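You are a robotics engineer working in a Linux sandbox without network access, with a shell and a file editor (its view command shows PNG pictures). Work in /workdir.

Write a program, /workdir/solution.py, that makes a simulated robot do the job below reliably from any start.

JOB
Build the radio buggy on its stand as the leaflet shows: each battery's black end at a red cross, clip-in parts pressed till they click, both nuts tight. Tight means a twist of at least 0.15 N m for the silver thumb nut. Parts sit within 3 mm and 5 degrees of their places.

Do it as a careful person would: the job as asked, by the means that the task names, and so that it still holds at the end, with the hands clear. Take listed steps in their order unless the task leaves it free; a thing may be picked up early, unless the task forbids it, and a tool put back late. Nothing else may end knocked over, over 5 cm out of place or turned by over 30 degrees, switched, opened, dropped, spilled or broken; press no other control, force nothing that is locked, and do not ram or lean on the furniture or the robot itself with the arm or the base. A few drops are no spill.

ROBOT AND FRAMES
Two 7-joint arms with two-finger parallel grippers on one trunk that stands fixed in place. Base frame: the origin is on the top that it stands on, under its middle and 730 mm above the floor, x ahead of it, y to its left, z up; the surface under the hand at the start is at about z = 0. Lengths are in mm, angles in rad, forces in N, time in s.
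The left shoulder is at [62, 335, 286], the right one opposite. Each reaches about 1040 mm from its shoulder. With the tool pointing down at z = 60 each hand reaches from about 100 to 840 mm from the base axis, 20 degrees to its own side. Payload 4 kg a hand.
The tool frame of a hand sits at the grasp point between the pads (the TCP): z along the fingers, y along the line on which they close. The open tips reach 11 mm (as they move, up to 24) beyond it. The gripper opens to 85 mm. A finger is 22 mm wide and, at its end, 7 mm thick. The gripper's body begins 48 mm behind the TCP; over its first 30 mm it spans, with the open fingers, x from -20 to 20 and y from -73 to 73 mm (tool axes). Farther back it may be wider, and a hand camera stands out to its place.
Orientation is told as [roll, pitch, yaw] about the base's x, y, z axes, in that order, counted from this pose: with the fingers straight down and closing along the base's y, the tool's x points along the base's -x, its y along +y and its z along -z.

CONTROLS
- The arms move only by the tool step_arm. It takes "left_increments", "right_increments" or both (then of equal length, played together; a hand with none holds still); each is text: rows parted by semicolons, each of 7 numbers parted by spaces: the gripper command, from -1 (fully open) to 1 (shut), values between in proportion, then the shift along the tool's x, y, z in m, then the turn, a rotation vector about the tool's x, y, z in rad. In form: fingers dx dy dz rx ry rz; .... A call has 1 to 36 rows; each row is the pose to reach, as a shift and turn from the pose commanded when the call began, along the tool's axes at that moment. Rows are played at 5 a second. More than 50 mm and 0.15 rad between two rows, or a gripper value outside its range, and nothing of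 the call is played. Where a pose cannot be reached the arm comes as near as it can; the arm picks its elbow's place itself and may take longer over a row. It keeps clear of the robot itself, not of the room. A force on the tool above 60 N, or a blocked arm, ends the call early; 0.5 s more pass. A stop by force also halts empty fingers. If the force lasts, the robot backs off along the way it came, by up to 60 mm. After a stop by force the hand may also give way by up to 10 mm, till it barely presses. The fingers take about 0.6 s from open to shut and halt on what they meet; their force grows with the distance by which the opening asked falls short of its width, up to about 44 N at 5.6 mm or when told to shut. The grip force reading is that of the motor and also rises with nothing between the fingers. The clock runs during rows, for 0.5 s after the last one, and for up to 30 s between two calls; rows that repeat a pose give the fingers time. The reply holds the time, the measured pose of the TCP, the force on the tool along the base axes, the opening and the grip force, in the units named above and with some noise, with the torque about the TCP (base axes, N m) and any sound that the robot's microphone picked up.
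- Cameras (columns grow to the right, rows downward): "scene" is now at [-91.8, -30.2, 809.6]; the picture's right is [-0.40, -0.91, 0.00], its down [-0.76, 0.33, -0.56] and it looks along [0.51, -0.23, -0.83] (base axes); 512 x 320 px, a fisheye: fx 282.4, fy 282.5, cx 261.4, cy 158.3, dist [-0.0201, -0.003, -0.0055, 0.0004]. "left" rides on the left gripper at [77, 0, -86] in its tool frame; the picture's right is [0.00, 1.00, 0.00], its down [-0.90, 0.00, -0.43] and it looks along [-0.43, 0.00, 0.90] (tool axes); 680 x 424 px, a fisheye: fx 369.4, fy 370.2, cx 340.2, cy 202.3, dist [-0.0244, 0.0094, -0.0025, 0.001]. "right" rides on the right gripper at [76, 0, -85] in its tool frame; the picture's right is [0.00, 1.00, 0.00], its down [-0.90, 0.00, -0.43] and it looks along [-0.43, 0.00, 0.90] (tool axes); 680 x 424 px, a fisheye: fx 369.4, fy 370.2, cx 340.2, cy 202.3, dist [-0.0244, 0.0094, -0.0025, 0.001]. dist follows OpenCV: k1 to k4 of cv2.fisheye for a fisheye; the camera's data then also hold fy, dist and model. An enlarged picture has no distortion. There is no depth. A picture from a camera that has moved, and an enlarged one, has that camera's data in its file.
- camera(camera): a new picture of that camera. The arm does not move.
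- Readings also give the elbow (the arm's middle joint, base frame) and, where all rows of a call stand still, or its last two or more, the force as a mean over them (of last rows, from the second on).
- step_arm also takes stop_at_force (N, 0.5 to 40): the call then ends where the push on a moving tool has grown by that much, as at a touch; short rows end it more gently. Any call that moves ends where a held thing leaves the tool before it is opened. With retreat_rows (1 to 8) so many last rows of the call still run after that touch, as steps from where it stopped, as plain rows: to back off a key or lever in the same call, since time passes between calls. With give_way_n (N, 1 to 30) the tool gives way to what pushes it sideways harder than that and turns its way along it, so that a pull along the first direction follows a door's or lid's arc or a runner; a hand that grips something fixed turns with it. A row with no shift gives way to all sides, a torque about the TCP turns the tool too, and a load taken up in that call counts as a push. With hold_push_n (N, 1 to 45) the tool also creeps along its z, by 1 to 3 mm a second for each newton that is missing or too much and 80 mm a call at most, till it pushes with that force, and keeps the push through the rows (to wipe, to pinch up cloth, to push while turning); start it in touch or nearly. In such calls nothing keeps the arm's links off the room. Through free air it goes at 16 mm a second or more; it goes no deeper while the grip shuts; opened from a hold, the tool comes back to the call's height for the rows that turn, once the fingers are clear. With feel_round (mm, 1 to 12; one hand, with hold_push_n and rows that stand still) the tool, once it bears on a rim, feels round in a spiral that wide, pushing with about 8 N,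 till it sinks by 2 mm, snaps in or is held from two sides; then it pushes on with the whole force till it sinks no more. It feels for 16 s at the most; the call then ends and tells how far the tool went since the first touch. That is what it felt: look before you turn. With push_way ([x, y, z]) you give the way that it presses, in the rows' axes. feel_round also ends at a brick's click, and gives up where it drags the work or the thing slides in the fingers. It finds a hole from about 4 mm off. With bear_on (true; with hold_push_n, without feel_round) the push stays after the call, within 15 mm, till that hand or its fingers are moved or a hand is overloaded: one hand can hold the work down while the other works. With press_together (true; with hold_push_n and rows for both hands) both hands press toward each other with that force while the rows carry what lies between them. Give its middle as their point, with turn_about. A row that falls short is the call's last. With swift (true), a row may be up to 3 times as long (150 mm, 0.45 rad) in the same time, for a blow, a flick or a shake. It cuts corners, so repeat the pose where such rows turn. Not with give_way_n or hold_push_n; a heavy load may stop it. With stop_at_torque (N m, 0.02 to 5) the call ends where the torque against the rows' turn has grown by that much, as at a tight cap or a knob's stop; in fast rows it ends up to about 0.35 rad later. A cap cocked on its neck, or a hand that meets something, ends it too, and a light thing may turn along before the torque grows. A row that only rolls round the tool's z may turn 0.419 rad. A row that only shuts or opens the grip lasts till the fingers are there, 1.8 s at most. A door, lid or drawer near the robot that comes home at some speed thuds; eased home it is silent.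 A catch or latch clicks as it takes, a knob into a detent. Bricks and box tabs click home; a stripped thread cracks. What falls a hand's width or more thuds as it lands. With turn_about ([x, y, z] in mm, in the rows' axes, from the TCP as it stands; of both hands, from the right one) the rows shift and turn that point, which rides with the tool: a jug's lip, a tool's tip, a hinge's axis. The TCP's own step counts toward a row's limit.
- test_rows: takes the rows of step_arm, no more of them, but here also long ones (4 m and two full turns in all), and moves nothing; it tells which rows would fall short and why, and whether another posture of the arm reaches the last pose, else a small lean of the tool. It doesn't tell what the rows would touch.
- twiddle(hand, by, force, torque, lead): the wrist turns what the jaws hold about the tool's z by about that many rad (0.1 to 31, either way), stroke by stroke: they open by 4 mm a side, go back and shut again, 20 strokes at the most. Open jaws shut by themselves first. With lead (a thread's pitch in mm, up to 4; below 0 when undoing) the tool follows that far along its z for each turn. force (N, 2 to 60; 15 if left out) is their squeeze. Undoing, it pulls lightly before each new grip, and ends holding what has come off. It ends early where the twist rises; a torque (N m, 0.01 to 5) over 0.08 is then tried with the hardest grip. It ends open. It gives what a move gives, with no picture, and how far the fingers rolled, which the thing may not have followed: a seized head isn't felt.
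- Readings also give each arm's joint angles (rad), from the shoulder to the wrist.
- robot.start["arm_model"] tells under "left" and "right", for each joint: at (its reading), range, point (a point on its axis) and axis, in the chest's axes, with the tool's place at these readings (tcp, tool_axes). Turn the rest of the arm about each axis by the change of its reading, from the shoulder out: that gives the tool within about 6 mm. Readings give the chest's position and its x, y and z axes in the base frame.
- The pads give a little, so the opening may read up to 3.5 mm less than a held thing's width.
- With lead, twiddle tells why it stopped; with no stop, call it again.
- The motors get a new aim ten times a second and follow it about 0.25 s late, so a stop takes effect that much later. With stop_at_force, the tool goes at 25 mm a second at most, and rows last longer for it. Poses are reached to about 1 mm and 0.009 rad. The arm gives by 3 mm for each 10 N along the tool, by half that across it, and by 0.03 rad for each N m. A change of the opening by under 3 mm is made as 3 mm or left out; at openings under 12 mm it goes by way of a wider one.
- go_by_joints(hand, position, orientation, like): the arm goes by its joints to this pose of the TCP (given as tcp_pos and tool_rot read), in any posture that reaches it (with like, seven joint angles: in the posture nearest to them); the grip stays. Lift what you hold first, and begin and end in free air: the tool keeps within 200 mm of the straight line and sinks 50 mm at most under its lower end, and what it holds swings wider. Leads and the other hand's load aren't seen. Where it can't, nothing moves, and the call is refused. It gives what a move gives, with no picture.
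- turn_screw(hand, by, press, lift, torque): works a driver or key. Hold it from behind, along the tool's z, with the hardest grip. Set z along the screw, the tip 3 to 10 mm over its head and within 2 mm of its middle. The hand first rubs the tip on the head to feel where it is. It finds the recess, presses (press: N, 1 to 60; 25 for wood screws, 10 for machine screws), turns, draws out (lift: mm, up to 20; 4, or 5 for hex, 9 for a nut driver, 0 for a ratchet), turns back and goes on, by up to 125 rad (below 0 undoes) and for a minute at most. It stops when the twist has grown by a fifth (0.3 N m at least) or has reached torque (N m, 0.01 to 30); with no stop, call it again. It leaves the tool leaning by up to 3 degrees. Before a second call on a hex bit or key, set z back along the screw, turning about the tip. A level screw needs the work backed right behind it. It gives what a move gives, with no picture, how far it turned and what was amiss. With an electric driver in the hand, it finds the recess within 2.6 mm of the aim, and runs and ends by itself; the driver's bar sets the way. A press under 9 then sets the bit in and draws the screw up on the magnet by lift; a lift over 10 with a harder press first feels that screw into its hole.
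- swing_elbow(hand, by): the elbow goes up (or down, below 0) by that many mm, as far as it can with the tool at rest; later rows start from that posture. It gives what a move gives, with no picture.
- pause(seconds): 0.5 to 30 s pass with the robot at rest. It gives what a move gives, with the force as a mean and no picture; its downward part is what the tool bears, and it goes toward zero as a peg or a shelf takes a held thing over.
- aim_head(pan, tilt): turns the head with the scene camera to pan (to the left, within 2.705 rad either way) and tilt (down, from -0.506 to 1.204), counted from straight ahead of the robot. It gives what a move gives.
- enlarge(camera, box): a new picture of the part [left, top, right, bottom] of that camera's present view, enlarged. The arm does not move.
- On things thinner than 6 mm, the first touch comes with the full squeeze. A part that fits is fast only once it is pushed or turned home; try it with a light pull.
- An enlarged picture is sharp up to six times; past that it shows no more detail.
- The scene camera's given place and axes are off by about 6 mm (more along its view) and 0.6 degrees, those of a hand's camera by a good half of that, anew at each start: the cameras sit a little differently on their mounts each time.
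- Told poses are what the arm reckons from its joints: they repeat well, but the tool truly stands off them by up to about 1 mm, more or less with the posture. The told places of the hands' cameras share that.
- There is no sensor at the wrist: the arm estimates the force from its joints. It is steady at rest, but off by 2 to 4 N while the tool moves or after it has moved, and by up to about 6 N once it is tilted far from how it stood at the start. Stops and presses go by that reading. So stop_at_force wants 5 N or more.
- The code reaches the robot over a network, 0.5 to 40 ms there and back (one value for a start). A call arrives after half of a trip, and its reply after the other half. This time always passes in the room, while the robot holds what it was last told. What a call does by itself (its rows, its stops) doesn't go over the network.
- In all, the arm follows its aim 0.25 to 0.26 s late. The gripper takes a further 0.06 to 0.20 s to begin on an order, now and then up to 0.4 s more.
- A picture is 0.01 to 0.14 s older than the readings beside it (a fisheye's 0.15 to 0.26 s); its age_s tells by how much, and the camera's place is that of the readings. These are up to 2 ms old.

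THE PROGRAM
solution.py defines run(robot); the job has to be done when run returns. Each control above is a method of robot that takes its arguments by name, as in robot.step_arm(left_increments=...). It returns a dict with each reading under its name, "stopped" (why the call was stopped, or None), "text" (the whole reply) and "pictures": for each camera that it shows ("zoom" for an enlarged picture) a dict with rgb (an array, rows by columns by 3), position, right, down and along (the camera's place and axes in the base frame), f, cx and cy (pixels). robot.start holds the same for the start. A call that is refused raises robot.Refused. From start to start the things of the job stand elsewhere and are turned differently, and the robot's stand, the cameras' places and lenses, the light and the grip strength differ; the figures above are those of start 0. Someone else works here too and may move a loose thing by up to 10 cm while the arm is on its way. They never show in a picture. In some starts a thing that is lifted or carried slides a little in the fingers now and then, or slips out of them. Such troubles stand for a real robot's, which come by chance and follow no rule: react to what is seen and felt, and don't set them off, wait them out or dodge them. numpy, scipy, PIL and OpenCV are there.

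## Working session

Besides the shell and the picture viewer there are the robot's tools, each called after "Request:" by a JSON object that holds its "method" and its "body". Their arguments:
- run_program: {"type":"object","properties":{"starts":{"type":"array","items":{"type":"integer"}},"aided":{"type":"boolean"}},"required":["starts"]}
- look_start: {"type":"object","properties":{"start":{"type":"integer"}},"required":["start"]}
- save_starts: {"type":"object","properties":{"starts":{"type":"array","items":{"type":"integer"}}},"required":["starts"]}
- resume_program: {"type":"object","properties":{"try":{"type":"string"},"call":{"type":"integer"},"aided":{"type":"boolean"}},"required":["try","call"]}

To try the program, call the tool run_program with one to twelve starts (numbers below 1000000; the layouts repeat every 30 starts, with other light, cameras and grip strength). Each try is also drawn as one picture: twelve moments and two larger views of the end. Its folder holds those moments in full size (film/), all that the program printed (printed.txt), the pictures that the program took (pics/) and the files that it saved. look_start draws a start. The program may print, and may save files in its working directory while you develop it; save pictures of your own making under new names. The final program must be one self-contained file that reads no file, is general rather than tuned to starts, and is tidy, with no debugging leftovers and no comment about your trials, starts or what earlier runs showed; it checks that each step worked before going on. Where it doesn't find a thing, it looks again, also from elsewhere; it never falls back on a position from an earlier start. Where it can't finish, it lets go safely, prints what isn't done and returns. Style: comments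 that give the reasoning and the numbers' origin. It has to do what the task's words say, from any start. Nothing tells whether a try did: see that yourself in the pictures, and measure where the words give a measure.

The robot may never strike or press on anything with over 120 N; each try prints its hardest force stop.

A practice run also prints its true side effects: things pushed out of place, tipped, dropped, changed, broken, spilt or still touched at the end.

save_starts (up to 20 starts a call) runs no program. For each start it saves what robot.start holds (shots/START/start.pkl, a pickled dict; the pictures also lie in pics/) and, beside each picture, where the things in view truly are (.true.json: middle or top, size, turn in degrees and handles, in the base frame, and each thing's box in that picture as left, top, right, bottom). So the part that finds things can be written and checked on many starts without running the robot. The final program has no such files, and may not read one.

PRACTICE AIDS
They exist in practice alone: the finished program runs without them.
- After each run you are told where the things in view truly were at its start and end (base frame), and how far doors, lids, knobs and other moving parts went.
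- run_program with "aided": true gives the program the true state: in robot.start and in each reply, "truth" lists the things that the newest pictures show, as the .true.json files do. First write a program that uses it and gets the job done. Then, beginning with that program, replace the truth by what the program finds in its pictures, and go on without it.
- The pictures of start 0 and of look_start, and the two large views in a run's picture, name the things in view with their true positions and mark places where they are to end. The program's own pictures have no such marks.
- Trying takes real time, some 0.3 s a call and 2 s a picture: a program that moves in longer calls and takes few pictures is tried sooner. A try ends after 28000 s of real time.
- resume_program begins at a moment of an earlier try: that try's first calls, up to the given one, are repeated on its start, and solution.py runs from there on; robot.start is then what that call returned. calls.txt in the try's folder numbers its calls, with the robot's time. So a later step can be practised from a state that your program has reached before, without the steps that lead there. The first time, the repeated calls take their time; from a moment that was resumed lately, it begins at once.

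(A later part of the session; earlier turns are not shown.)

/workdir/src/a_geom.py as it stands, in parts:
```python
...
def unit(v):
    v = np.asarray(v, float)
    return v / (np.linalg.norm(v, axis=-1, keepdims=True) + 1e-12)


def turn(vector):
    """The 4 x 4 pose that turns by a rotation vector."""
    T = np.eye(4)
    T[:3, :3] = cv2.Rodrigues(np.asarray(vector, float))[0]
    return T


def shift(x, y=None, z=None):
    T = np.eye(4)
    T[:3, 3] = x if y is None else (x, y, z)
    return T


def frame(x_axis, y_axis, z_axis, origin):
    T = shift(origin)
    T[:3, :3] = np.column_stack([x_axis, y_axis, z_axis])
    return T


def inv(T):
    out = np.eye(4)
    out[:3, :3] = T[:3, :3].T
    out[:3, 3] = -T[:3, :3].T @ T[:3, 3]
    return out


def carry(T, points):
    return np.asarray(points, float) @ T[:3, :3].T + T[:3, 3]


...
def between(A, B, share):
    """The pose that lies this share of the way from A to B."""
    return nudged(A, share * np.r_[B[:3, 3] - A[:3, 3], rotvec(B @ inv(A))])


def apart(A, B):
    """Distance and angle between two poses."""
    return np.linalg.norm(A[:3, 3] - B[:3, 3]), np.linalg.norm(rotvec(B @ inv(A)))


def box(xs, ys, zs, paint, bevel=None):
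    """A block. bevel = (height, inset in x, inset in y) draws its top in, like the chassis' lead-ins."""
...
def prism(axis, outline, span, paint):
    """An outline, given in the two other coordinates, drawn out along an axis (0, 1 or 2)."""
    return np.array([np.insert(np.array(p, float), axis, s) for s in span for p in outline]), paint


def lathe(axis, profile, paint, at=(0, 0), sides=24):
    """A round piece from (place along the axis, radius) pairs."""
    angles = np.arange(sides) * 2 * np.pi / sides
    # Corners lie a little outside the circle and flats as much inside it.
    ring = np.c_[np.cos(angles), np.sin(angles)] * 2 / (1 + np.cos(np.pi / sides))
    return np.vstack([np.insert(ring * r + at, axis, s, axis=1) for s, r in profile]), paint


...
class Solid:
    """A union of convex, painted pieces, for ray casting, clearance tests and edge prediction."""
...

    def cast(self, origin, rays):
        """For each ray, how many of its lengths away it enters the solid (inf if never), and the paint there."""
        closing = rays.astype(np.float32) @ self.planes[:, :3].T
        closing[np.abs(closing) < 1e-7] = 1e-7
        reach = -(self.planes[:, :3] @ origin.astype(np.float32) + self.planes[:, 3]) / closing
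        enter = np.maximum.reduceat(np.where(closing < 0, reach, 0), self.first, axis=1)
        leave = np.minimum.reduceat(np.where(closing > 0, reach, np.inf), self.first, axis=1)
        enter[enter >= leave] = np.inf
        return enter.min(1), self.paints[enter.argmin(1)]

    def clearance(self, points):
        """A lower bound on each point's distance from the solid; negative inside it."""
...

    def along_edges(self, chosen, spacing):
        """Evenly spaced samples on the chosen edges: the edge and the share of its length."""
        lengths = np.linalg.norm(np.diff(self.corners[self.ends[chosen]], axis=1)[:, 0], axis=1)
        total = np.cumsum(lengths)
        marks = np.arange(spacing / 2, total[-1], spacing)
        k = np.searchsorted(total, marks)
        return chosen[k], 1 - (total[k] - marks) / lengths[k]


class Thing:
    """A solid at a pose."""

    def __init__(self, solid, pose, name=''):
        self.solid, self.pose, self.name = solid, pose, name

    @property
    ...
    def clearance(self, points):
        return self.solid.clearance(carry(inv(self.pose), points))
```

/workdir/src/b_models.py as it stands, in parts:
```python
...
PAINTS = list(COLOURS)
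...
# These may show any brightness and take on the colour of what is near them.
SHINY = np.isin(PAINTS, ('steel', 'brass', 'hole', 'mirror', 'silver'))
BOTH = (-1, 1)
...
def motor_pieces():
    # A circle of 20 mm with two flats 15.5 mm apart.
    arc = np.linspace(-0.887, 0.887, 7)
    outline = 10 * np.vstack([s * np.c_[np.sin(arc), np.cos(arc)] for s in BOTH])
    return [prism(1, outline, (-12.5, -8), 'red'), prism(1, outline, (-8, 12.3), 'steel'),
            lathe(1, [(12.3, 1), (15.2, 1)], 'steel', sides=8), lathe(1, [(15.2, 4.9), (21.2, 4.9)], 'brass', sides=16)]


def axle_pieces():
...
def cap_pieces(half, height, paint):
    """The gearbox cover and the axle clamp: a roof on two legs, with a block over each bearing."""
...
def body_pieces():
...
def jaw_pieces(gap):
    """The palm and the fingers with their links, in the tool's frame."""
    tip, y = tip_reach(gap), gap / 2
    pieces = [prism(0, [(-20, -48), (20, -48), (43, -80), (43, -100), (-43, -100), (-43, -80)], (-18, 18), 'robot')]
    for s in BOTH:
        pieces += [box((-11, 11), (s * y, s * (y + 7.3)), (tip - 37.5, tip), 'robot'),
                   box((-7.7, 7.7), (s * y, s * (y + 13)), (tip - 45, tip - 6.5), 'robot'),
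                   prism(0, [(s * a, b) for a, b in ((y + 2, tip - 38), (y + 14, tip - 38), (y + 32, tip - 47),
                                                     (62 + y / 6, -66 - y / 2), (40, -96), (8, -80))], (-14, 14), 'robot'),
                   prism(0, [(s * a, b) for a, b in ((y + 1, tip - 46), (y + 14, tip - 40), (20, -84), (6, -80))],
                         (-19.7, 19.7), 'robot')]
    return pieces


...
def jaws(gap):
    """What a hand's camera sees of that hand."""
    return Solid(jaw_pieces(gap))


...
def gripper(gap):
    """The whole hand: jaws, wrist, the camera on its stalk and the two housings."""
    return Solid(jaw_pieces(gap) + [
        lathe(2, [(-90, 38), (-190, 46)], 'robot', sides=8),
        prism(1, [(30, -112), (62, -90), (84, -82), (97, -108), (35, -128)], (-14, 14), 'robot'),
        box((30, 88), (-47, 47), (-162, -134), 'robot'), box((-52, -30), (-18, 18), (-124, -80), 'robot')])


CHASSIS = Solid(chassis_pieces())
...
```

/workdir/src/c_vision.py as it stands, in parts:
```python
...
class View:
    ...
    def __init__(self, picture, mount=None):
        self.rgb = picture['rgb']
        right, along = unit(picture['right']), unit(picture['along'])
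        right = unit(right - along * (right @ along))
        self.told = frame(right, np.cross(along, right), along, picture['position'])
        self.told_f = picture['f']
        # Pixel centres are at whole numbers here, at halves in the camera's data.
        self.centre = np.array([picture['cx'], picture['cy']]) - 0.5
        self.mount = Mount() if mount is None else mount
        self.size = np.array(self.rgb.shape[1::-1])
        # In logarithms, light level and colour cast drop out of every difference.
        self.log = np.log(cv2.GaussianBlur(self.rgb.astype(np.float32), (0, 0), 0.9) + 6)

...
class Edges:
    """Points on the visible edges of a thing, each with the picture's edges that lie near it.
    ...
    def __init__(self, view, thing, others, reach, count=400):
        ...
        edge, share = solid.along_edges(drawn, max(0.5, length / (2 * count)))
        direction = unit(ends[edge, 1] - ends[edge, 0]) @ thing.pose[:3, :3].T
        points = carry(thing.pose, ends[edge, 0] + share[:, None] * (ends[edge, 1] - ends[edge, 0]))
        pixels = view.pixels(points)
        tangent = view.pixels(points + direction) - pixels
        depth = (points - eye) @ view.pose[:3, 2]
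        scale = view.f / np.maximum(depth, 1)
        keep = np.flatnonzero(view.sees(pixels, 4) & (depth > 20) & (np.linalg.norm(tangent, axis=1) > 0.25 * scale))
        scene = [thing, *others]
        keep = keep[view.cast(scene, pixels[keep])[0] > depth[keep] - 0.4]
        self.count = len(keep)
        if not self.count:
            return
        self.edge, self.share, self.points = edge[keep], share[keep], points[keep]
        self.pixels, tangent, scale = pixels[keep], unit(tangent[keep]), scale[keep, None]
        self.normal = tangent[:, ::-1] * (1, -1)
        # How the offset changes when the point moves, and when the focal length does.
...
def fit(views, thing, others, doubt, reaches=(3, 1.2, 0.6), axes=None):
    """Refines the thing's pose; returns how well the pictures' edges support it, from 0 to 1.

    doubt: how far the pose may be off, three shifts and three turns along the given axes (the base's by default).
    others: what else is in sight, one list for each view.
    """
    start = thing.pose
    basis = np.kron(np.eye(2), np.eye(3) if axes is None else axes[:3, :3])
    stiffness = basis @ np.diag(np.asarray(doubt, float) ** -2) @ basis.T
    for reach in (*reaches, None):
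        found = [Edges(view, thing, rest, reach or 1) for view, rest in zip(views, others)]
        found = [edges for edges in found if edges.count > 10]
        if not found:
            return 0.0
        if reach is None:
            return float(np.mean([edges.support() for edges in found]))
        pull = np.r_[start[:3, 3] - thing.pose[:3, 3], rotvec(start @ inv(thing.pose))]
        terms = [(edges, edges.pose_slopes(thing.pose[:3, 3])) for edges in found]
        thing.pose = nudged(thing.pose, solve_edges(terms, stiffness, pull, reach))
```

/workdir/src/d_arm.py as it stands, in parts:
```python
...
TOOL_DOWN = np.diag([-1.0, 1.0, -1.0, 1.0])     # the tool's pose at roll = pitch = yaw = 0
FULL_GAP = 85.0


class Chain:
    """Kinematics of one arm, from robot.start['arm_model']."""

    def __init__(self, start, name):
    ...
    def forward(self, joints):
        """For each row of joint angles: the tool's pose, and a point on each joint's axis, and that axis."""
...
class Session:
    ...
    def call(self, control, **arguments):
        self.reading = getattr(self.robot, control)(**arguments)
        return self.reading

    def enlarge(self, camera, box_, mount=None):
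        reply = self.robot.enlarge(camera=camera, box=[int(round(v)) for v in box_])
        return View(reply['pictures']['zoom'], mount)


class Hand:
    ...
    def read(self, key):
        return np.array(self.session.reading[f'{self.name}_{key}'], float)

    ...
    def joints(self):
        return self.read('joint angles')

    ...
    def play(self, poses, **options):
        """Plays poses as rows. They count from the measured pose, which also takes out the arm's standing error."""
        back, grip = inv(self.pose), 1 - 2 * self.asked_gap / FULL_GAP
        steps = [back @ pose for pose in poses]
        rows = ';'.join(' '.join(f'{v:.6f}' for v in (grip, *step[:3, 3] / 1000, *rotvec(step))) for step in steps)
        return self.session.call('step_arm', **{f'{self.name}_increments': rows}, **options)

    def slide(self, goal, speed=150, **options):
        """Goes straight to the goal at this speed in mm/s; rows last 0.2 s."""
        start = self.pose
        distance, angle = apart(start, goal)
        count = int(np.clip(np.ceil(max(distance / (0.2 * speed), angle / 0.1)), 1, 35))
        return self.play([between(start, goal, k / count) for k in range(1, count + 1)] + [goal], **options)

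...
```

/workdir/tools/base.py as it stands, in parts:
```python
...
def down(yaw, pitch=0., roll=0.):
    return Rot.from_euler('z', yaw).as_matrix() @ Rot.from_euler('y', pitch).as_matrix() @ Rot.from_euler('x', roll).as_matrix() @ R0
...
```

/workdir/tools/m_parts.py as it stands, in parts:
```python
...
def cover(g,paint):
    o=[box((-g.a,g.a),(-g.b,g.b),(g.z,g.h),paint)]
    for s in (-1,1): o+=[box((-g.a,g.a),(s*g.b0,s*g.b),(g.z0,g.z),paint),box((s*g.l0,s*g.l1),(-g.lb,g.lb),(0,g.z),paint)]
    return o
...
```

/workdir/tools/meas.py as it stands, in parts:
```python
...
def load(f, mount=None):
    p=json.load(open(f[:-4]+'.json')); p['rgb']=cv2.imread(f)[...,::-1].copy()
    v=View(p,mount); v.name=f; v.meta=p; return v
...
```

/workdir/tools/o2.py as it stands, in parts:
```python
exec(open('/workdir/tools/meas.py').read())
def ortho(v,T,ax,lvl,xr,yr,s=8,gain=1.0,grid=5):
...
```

View /workdir/view/a.png

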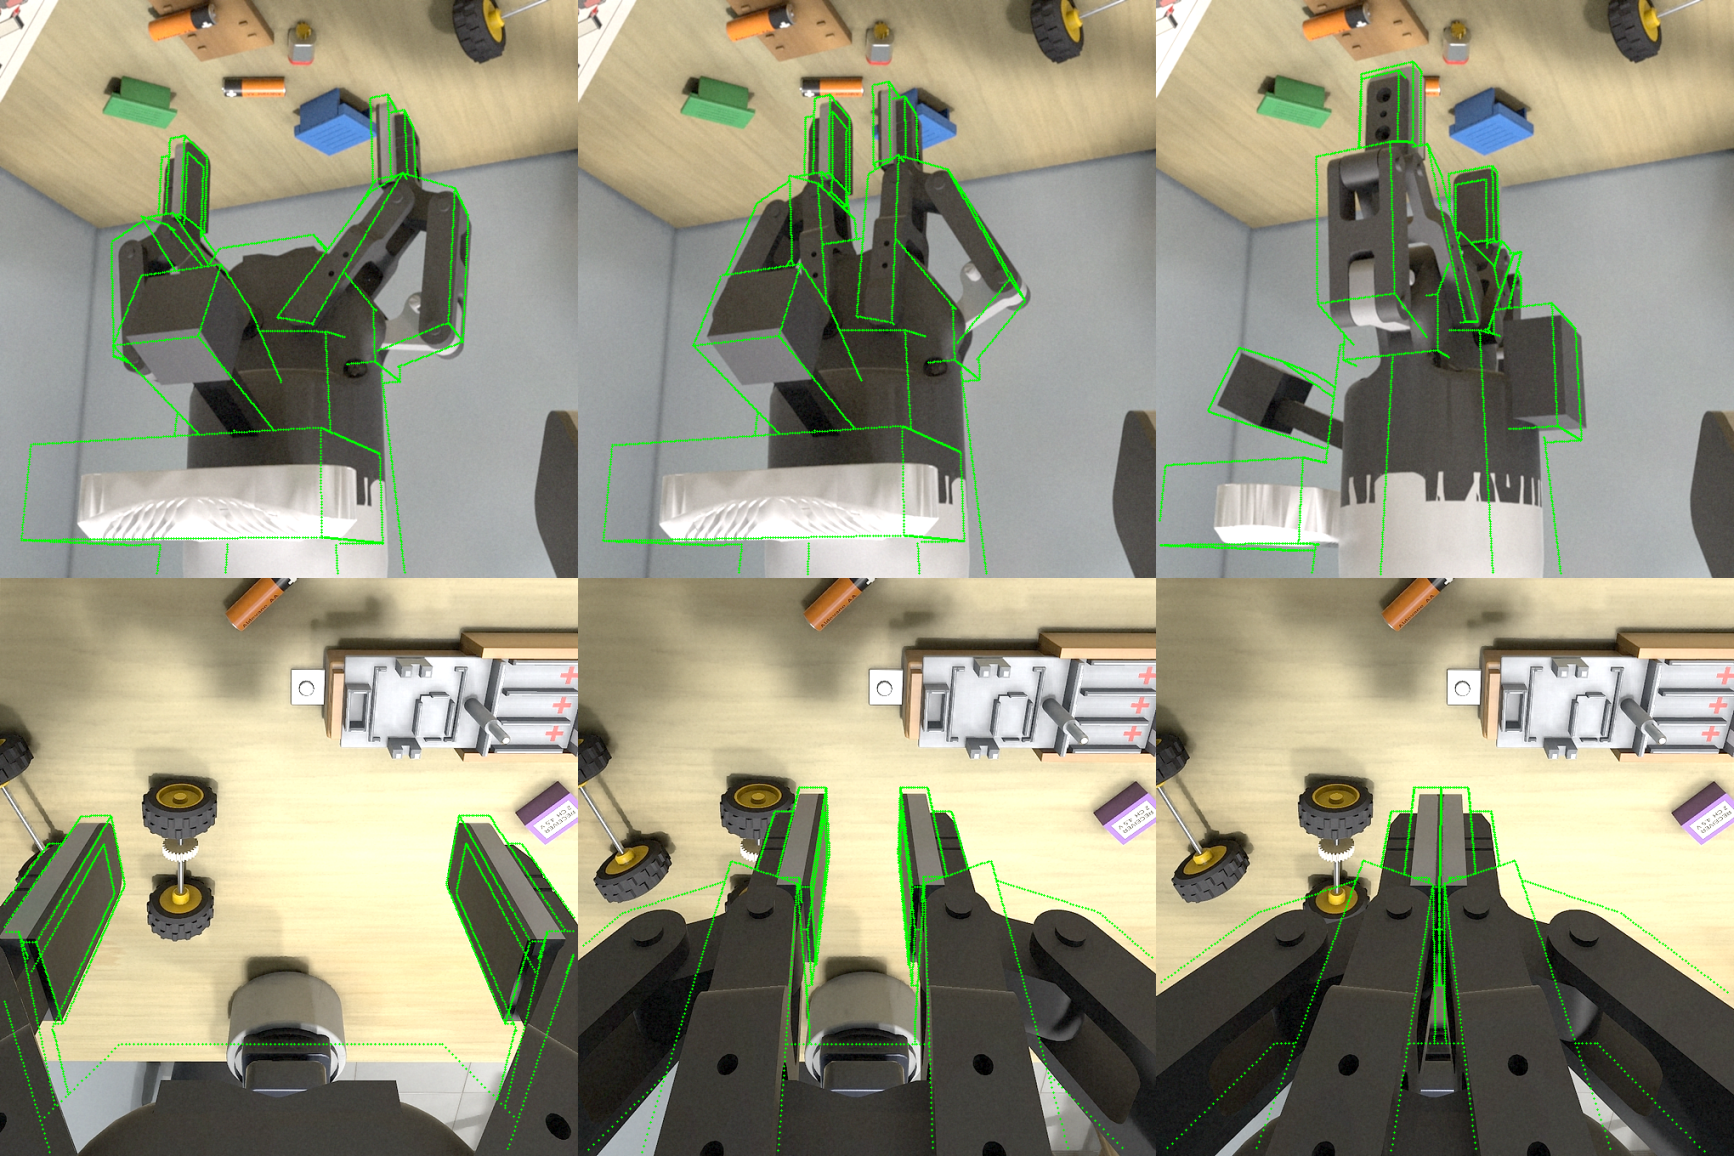

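```bash
cd /workdir && python3 - <<'E'
s=open('src/b_models.py').read()
s=s.replace("box((30, 88), (-47, 47), (-162, -134), 'robot')","box((30, 74), (-47, 47), (-163, -139), 'robot')")
s=s.replace("SHINY = np.isin(PAINTS, ('steel', 'brass', 'hole', 'mirror', 'silver'))","SHINY = np.isin(PAINTS, ('steel', 'brass', 'hole', 'mirror', 'silver', 'robot'))")
s=s.replace("(s * y, s * (y + 13)), (tip - 45","(s * (y + 1), s * (y + 12.5)), (tip - 45")
s+='''

class Hold:
    """Two opposite faces that the pads can take, at these two places along an axis of the part.

    enough: the area in mm2 that the pads should cover. within: limits on the part's z for that area.
    """

    def __init__(self, axis, span, enough, within=(-np.inf, np.inf)):
        self.axis, self.span, self.enough, self.within = axis, span, enough, within
        self.width = span[1] - span[0]

    def patch(self, solid):
        """Points, one to the mm2, midway between the faces wherever both are there."""
        across = [np.arange(solid.low[k] + 0.5, solid.high[k]) for k in range(3) if k != self.axis]
        grid = np.array(list(itertools.product(*across)))
        both = [solid.clearance(np.insert(grid, self.axis, end, axis=1)) < 0
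                for end in (self.span[0] + 0.3, self.span[1] - 0.3)]
        points = np.insert(grid[both[0] & both[1]], self.axis, np.mean(self.span), axis=1)
        return points[(points[:, 2] >= self.within[0]) & (points[:, 2] <= self.within[1])]


class Kind:
    """A sort of part: its shape, how it can be held, how it can lie, and the turns that leave it the same.

    downs: the part's directions that can point down when it lies on the table, the usual one first.
    """

    def __init__(self, name, pieces, holds, downs, half_turn=None, round_about=None):
        self.name, self.solid, self.holds, self.round_about = name, Solid(pieces), holds, round_about
        self.twins = [np.eye(4)] if round_about is None else [turn(round_about * a) for a in STEPS]
        if half_turn is not None:
            self.twins += [turn(half_turn * np.pi) @ twin for twin in self.twins]
        self.rests = [self.resting(unit(down)) for down in downs]

    def resting(self, down):
        """The pose on the table, with the middle over the origin."""
        pose = (swing(down, -Z) if down[2] < 0.99 else turn(X * np.pi)) @ shift(-self.solid.middle)
        return shift(-Z * carry(pose, self.solid.corners)[:, 2].min()) @ pose


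STEPS = np.radians(np.arange(0, 360, 15))
MOTOR = Kind('motor', motor_pieces(), [Hold(1, (-12.5, 21.2), 65), Hold(0, (-7.75, 7.75), 150), Hold(2, (-10, 10), 50)],
             [X, -Z, -Y], half_turn=Y)
AXLE_HOLDS = [Hold(1, (34, 54), 170), Hold(1, (-54, -34), 170), Hold(0, (-23.5, 23.5), 40)]
REAR_AXLE = Kind('rear axle', axle_pieces() + [lathe(1, [(9, 12.1), (15, 12.1)], 'white', sides=20)], AXLE_HOLDS,
                 [-Z, Y, -Y], round_about=Y)
FRONT_AXLE = Kind('front axle', axle_pieces(), AXLE_HOLDS, [-Z, Y], half_turn=Z, round_about=Y)
COVER = Kind('gearbox cover', cap_pieces(23, 29, 'blue'), [Hold(0, (-23, 23), 200), Hold(1, (-27, 27), 150)],
             [-Z, X, Z, Y, (0, 18.2, -6.9)], half_turn=Z)
CLAMP = Kind('axle clamp', cap_pieces(14, 23, 'green'), [Hold(0, (-14, 14), 180), Hold(1, (-27, 27), 60)],
             [-Z, X, Z, (0, 18.2, -6.9)], half_turn=Z)
BATTERY = Kind('battery', [lathe(0, [(-25, 6.3), (-24.3, 7), (9, 7)], 'orange'), lathe(0, [(9, 7), (23.3, 7), (24, 6.3)], 'black'),
                           lathe(0, [(24, 2.5), (25.2, 2.5)], 'steel', sides=12)],
               [Hold(1, (-7, 7), 60)], [-Z, -X], round_about=X)
BUMPER = Kind('bumper', [prism(2, [(-9, -31), (9.2, -31), (16, -23.5), (19, 0), (16, 23.5), (9.2, 31), (-9, 31)], (0, 14), 'black'),
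                         *(lathe(2, [(-0.1, 3.3), (14.1, 3.3)], 'hole', (0, s * 14), 16) for s in BOTH)],
              [Hold(1, (-31, 31), 90), Hold(2, (0, 14), 200), Hold(0, (-9, 19), 50)], [-Z, Z, -X, Y, -Y])
RECEIVER = Kind('receiver', [box((-12, 12), (-18, 18), (0, 17), 'purple'), box((-8, 8), (-14, 14), (17, 17.2), 'white')],
                [Hold(1, (-18, 18), 180), Hold(0, (-12, 12), 180), Hold(2, (0, 17), 180)], [-Z, X, Y, Z], half_turn=Z)
BODY = Kind('body', body_pieces(), [Hold(1, (-28, 28), 180)], [-Z, Z, Y, -Y])
# The nut's fluted sides mirror the table. Fingers on more than the top 8 mm would hit the cabin as they turn it.
NUT = Kind('thumb nut', [lathe(2, [(0, 6.5), (16, 6.5)], 'mirror'), lathe(2, [(16, 12.8), (27.8, 12.8)], 'mirror'),
                         lathe(2, [(27.8, 12.8), (28, 12.8)], 'silver'), lathe(2, [(-0.1, 2.7), (28.1, 2.7)], 'hole', sides=16)],
           [Hold(1, (-12.8, 12.8), 28, (21, 28))], [-Z, X, Z, (16, 0, -6.3)], round_about=Z)
WING = Kind('wing', [box((-4, 4), (-10, 10), (0, 56), 'black'), box((-15.5, 15.5), (-42, 42), (56, 59.7), 'white'),
                     *(box((-16.5, 16.5), (s * 42, s * 44.2), (50.5, 66), 'black') for s in BOTH)],
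            [Hold(1, (-10, 10), 100, (0, 50)), Hold(0, (-4, 4), 200, (0, 50))], [(50.5, 0, -12.5), X, Z], half_turn=Z)
AERIAL = Kind('aerial', [lathe(2, [(0, 1.5), (1, 2.2), (8, 2.2)], 'black', sides=12),
                         lathe(2, [(8, 5.9), (24, 5.9), (30, 2.5)], 'black', sides=16), lathe(2, [(30, 1.45), (85, 1.45)], 'steel', sides=12),
                         lathe(2, [(82.5, 1.6), (84.5, 4), (88.5, 4), (91, 1.9)], 'yellow', sides=16)],
              [Hold(1, (-5.9, 5.9), 40)], [-Z, (76, 0, 1.9)], round_about=Z)
'''
open('src/b_models.py','w').write(s)
s=open('src/a_geom.py').read()
s=s.replace('''def shift(x, y=None''','''def swing(a, b):
    """The shortest turn that takes direction a to direction b."""
    axis = np.cross(a, b)
    return turn(unit(axis) * np.arctan2(np.linalg.norm(axis), np.dot(a, b)))


def shift(x, y=None''')
s=s.replace('''    def along_edges(self, chosen, spacing):''','''    def advance(self, points, margin):
        """How far the solid, grown by the margin, can go along its z, coming from behind, until it meets a point."""
        least = np.inf
        for (corners, _), planes in zip(self.pieces, np.split(self.planes, self.first[1:])):
            low, high = corners.min(0) - margin, corners.max(0) + margin
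            ahead = points[(points[:, 0] > low[0]) & (points[:, 0] < high[0]) & (points[:, 1] > low[1]) & (points[:, 1] < high[1])]
            if len(ahead):
                facing = np.where(np.abs(planes[:, 2]) < 1e-6, 1e-6, planes[:, 2])
                reach = (ahead @ planes[:, :3].T + planes[:, 3] - margin) / facing
                enter, leave = reach[:, facing > 0].max(1), reach[:, facing < 0].min(1)
                least = min(least, enter[enter < leave].min(initial=np.inf))
        return least

    @functools.cache
    def skin(self, spacing):
        """Points all over the surface, about this far apart; corners and edges are preferred."""
        ends = self.corners[self.ends]
        edge, share = self.along_edges(np.arange(len(ends)), spacing / 2)
        points = [self.corners, ends[edge, 0] + share[:, None] * (ends[edge, 1] - ends[edge, 0])]
        for corners, _ in self.pieces:
            for a, b, c in corners[ConvexHull(corners).simplices]:
                steps = [np.linspace(0, 1, 2 + int(1.5 * np.linalg.norm(side) / spacing)) for side in (b - a, c - a)]
                u, v = (grid.ravel() for grid in np.meshgrid(*steps))
                points.append((a + u[:, None] * (b - a) + v[:, None] * (c - a))[u + v <= 1])
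        points = np.vstack(points)
        points = points[np.unique(np.floor(points / spacing), axis=0, return_index=True)[1]]
        return np.vstack([points[self.clearance(points) > -0.05], self.corners]).astype(np.float32)

    def along_edges(self, chosen, spacing):''')
open('src/a_geom.py','w').write(s)
E
cat > /tmp/t.py <<'E'
import time
t=time.time()
exec(open('/workdir/tools/meas.py').read())
print(time.time()-t)
for k in (MOTOR,REAR_AXLE,FRONT_AXLE,COVER,CLAMP,BATTERY,BUMPER,RECEIVER,BODY,NUT,WING,AERIAL):
    t=time.time(); print(k.name,len(k.solid.planes),len(k.solid.skin(2)),[len(h.patch(k.solid)) for h in k.holds],round(time.time()-t,2))
t=time.time(); P=CHASSIS.skin(2); print(len(P),len(CHASSIS.planes),time.time()-t,len(gripper(30).skin(14)))
g=gripper(30); Q=carry(inv(shift(0,0,60)@turn(X*np.pi)),P).astype('f4'); t=time.time()
for i in range(10): a=g.advance(Q,1)
print(a,(time.time()-t)/10)
E
python3 /tmp/t.py
```

```text
0.5593006610870361
motor 60 794 [76, 336, 96] 0.02
rear axle 268 3980 [1248, 1248, 156] 0.13
front axle 246 3600 [1248, 1248, 156] 0.11
gearbox cover 34 3050 [1298, 506] 0.03
axle clamp 34 1924 [986, 140] 0.02
battery 114 914 [192] 0.03
bumper 45 1445 [252, 1570, 56] 0.02
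receiver 12 930 [408, 612, 864] 0.01
body 118 9272 [1540] 0.13
thumb nut 96 1045 [42] 0.04
wing 24 2859 [350, 1000] 0.03
aerial 124 663 [64] 0.03
24086 610 0.5172114372253418 541
34.45707 0.0024166345596313477
```

```bash
cd /workdir && python3 - <<'E'
s=open('src/d_arm.py').read()
a=s.index("    def slide(self, goal")
s=s[:a]+'''    def slide(self, goal, speed=120, **options):
        """Goes straight to the goal at this speed in mm/s; rows last 0.2 s."""
        start = self.pose
        distance, angle = apart(start, goal)
        count = int(np.clip(np.ceil(max(distance / (0.2 * speed), angle / 0.1)), 1, 35))
        return self.play([between(start, goal, k / count) for k in range(1, count + 1)] + [goal], **options)

    def settle(self, goal):
        """Reaches a nearby pose to 0.3 mm. The arm ignores steps under 1 mm, so it rises a little and comes back."""
        for _ in range(3):
            distance, angle = apart(self.pose, goal)
            if distance < 0.3 and angle < 0.003:
                break
            if distance > 20 or angle > 0.1:
                self.slide(goal)
            else:
                self.play([shift(3 * Z) @ goal, goal, goal])

    def feel(self, goal, force, speed=10):
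        """Slides towards the goal until it meets this force; tells whether it did."""
        return self.slide(goal, speed, stop_at_force=force)['stopped'] is not None

    def set_gap(self, gap):
        self.asked_gap = float(np.clip(gap, 0, FULL_GAP))
        return self.play([self.pose] * 2)

    def go(self, joints):
        pose = self.chain.forward(joints)[0][0]
        orientation = Rotation.from_matrix((pose @ TOOL_DOWN)[:3, :3]).as_euler('xyz')
        return self.session.call('go_by_joints', hand=self.name, position=pose[:3, 3].tolist(),
                                 orientation=orientation.tolist(), like=joints.tolist())

    def look(self, points):
        """An enlarged picture that takes in these points, as far as the camera sees them."""
        view = self.session.enlarge(self.name, box_round(self.lens, self.pose @ self.camera, points), self.mount)
        view.cover = [Thing(jaws(round(self.gap)), self.pose)]
        return view

    def pose_to_see(self, point, bearing, tilt, distance):
        """The tool's pose that aims the camera at the point, tilted from straight down towards the bearing."""
        along = np.array([np.sin(tilt) * np.cos(bearing), np.sin(tilt) * np.sin(bearing), -np.cos(tilt)])
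        right = np.array([-np.sin(bearing), np.cos(bearing), 0])
        return frame(right, np.cross(along, right), along, point - distance * along) @ inv(self.camera)

    def balls(self, joints):
        """For each posture, centres of balls of ARM_RADII that fill the arm from the shoulder to the gripper."""
        tools, points, _ = self.chain.forward(joints)
        # The joints' axis points lie beside the links' middle lines; the links' lengths give the middles.
        wrist = tools[:, :3, 3] - self.chain.wrist_to_tcp * tools[:, :3, 2]
        ends = np.stack([np.broadcast_to(self.chain.shoulder, wrist.shape), points[:, 3], wrist, tools[:, :3, 3]], 1)
        return tools, ARM_BALLS @ ends


def box_round(lens, camera, points):
    """The box of a fisheye picture that holds the points. Its pixels count angles; the distortion is too small to matter."""
    local = carry(inv(camera), points)
    off = np.arctan2(np.linalg.norm(local[:, :2], axis=1), local[:, 2])
    size = np.array(lens['rgb'].shape[1::-1])
    pixels = np.clip((lens['cx'], lens['cy']) + lens['f'] * off[:, None] * unit(local[:, :2]), 0, size)
    # Enlarging more than six times shows no more detail.
    half = np.maximum(np.ptp(pixels, axis=0) / 2, size[0] / 12)
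    centre = np.clip((pixels.min(0) + pixels.max(0)) / 2, half, size - half)
    return [*(centre - half), *(centre + half)]
'''
s=s.replace('''FULL_GAP = 85.0
''','''FULL_GAP = 85.0
# Balls along the upper arm, forearm and wrist, as shares of shoulder, elbow, wrist and TCP; and their radii.
ARM_BALLS = np.array([(1 - s, s, 0, 0) for s in np.linspace(0.2, 1, 8)] + [(0, 1 - s, s, 0) for s in np.linspace(0.15, 1, 7)]
                     + [(0, 0, 1 - s, s) for s in (0.15, 0.3)])
ARM_RADII = np.repeat([58, 50, 50], [8, 7, 2])
''')
open('src/d_arm.py','w').write(s)
s=open('src/c_vision.py').read()
s=s.replace('''        self.size = np.array(self.rgb.shape[1::-1])
''','''        self.size = np.array(self.rgb.shape[1::-1])
        self.cover = []     # parts of the robot that stand in the picture
''')
s=s.replace("scene = [thing, *others]","scene = [thing, *(other for other in others if other is not thing), *view.cover]")
s=s.replace("    others: what else is in sight, one list for each view.\n","    others: what else may be in sight.\n")
s=s.replace("found = [Edges(view, thing, rest, reach or 1) for view, rest in zip(views, others)]","found = [Edges(view, thing, others, reach or 1) for view in views]")
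open('src/c_vision.py','w').write(s)
s=open('src/a_geom.py').read()
s=s.replace('''    def __init__(self, solid, pose, name=''):
        self.solid, self.pose, self.name = solid, pose, name
''','''    def __init__(self, solid, pose):
        self.solid, self.pose = solid, pose
''')
s=s.replace('''    def cast(self, origin, rays):
        back = inv(self.pose)''','''    def outline(self, border=0):
        """The corners of a box round it."""
        return carry(self.pose, list(itertools.product(*zip(self.solid.low - border, self.solid.high + border))))

    def cast(self, origin, rays):
        back = inv(self.pose)''')
open('src/a_geom.py','w').write(s)
s=open('src/b_models.py').read()
s=s.replace('''STEPS = np.radians''','''class Part(Thing):
    def __init__(self, kind, pose):
        super().__init__(kind.solid, pose)
        self.kind, self.fitted = kind, False


STEPS = np.radians''')
open('src/b_models.py','w').write(s)
E
python3 - <<'E'
import pickle,numpy as np
np.set_printoptions(suppress=True,precision=1)
exec(''.join(open('/workdir/src/'+f).read() for f in ('a_geom.py','b_models.py','c_vision.py','d_arm.py')))
st=pickle.load(open('/workdir/shots/0/start.pkl','rb'))
print(st.keys())
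c=Chain(st,'left'); T,p,a=c.forward(np.zeros(7)); print(p[0],c.shoulder,c.upper,c.fore,c.wrist_to_tcp,c.limit.T)
T,p,a=c.forward(np.array(st['left_joint angles'])); print(p[0][3],st['left_elbow'])
print({k:v for k,v in st['pictures']['scene'].items() if k!='rgb'})
E
```

```text
dict_keys(['stopped', 'text', 'time_s', 'left_tcp_pos', 'left_tool_rot', 'left_ft_force', 'left_wrist_torque', 'left_finger_gap', 'left_gripper_force', 'left_joint angles', 'left_elbow', 'right_tcp_pos', 'right_tool_rot', 'right_ft_force', 'right_wrist_torque', 'right_finger_gap', 'right_gripper_force', 'right_joint angles', 'right_elbow', 'chest position', 'chest axes', 'head pan, tilt', 'pictures', 'arm_model'])
[[  60.1  330.1  157.5]
 [  60.1  335.5  285.8]
 [  60.1  341.9  496.2]
 [  60.1  335.5  706.6]
 [  60.1  329.1  914.9]
 [  60.1  329.  1020.9]
 [  60.   328.8 1188.4]] [ 60.1 330.1 285.8] 420.7610023265892 314.31654746800643 309.49992052648884 [[-3.1 -2.2 -3.1  0.  -3.1 -2.  -3.1]
 [ 3.1  2.2  3.1  2.5  3.1  2.   3.1]]
[209.1 277.8 675.8] [209.1, 277.8, 676.0]
{'position': array([-91.8, -30.2, 809.6]), 'right': array([-0.4, -0.9,  0. ]), 'down': array([-0.8,  0.3, -0.6]), 'along': array([ 0.5, -0.2, -0.8]), 'f': 282.4, 'cx': 261.4, 'cy': 158.3, 'fy': 282.5, 'dist': array([-0., -0., -0.,  0.]), 'model': 'fisheye', 'age_s': 0.209}
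```

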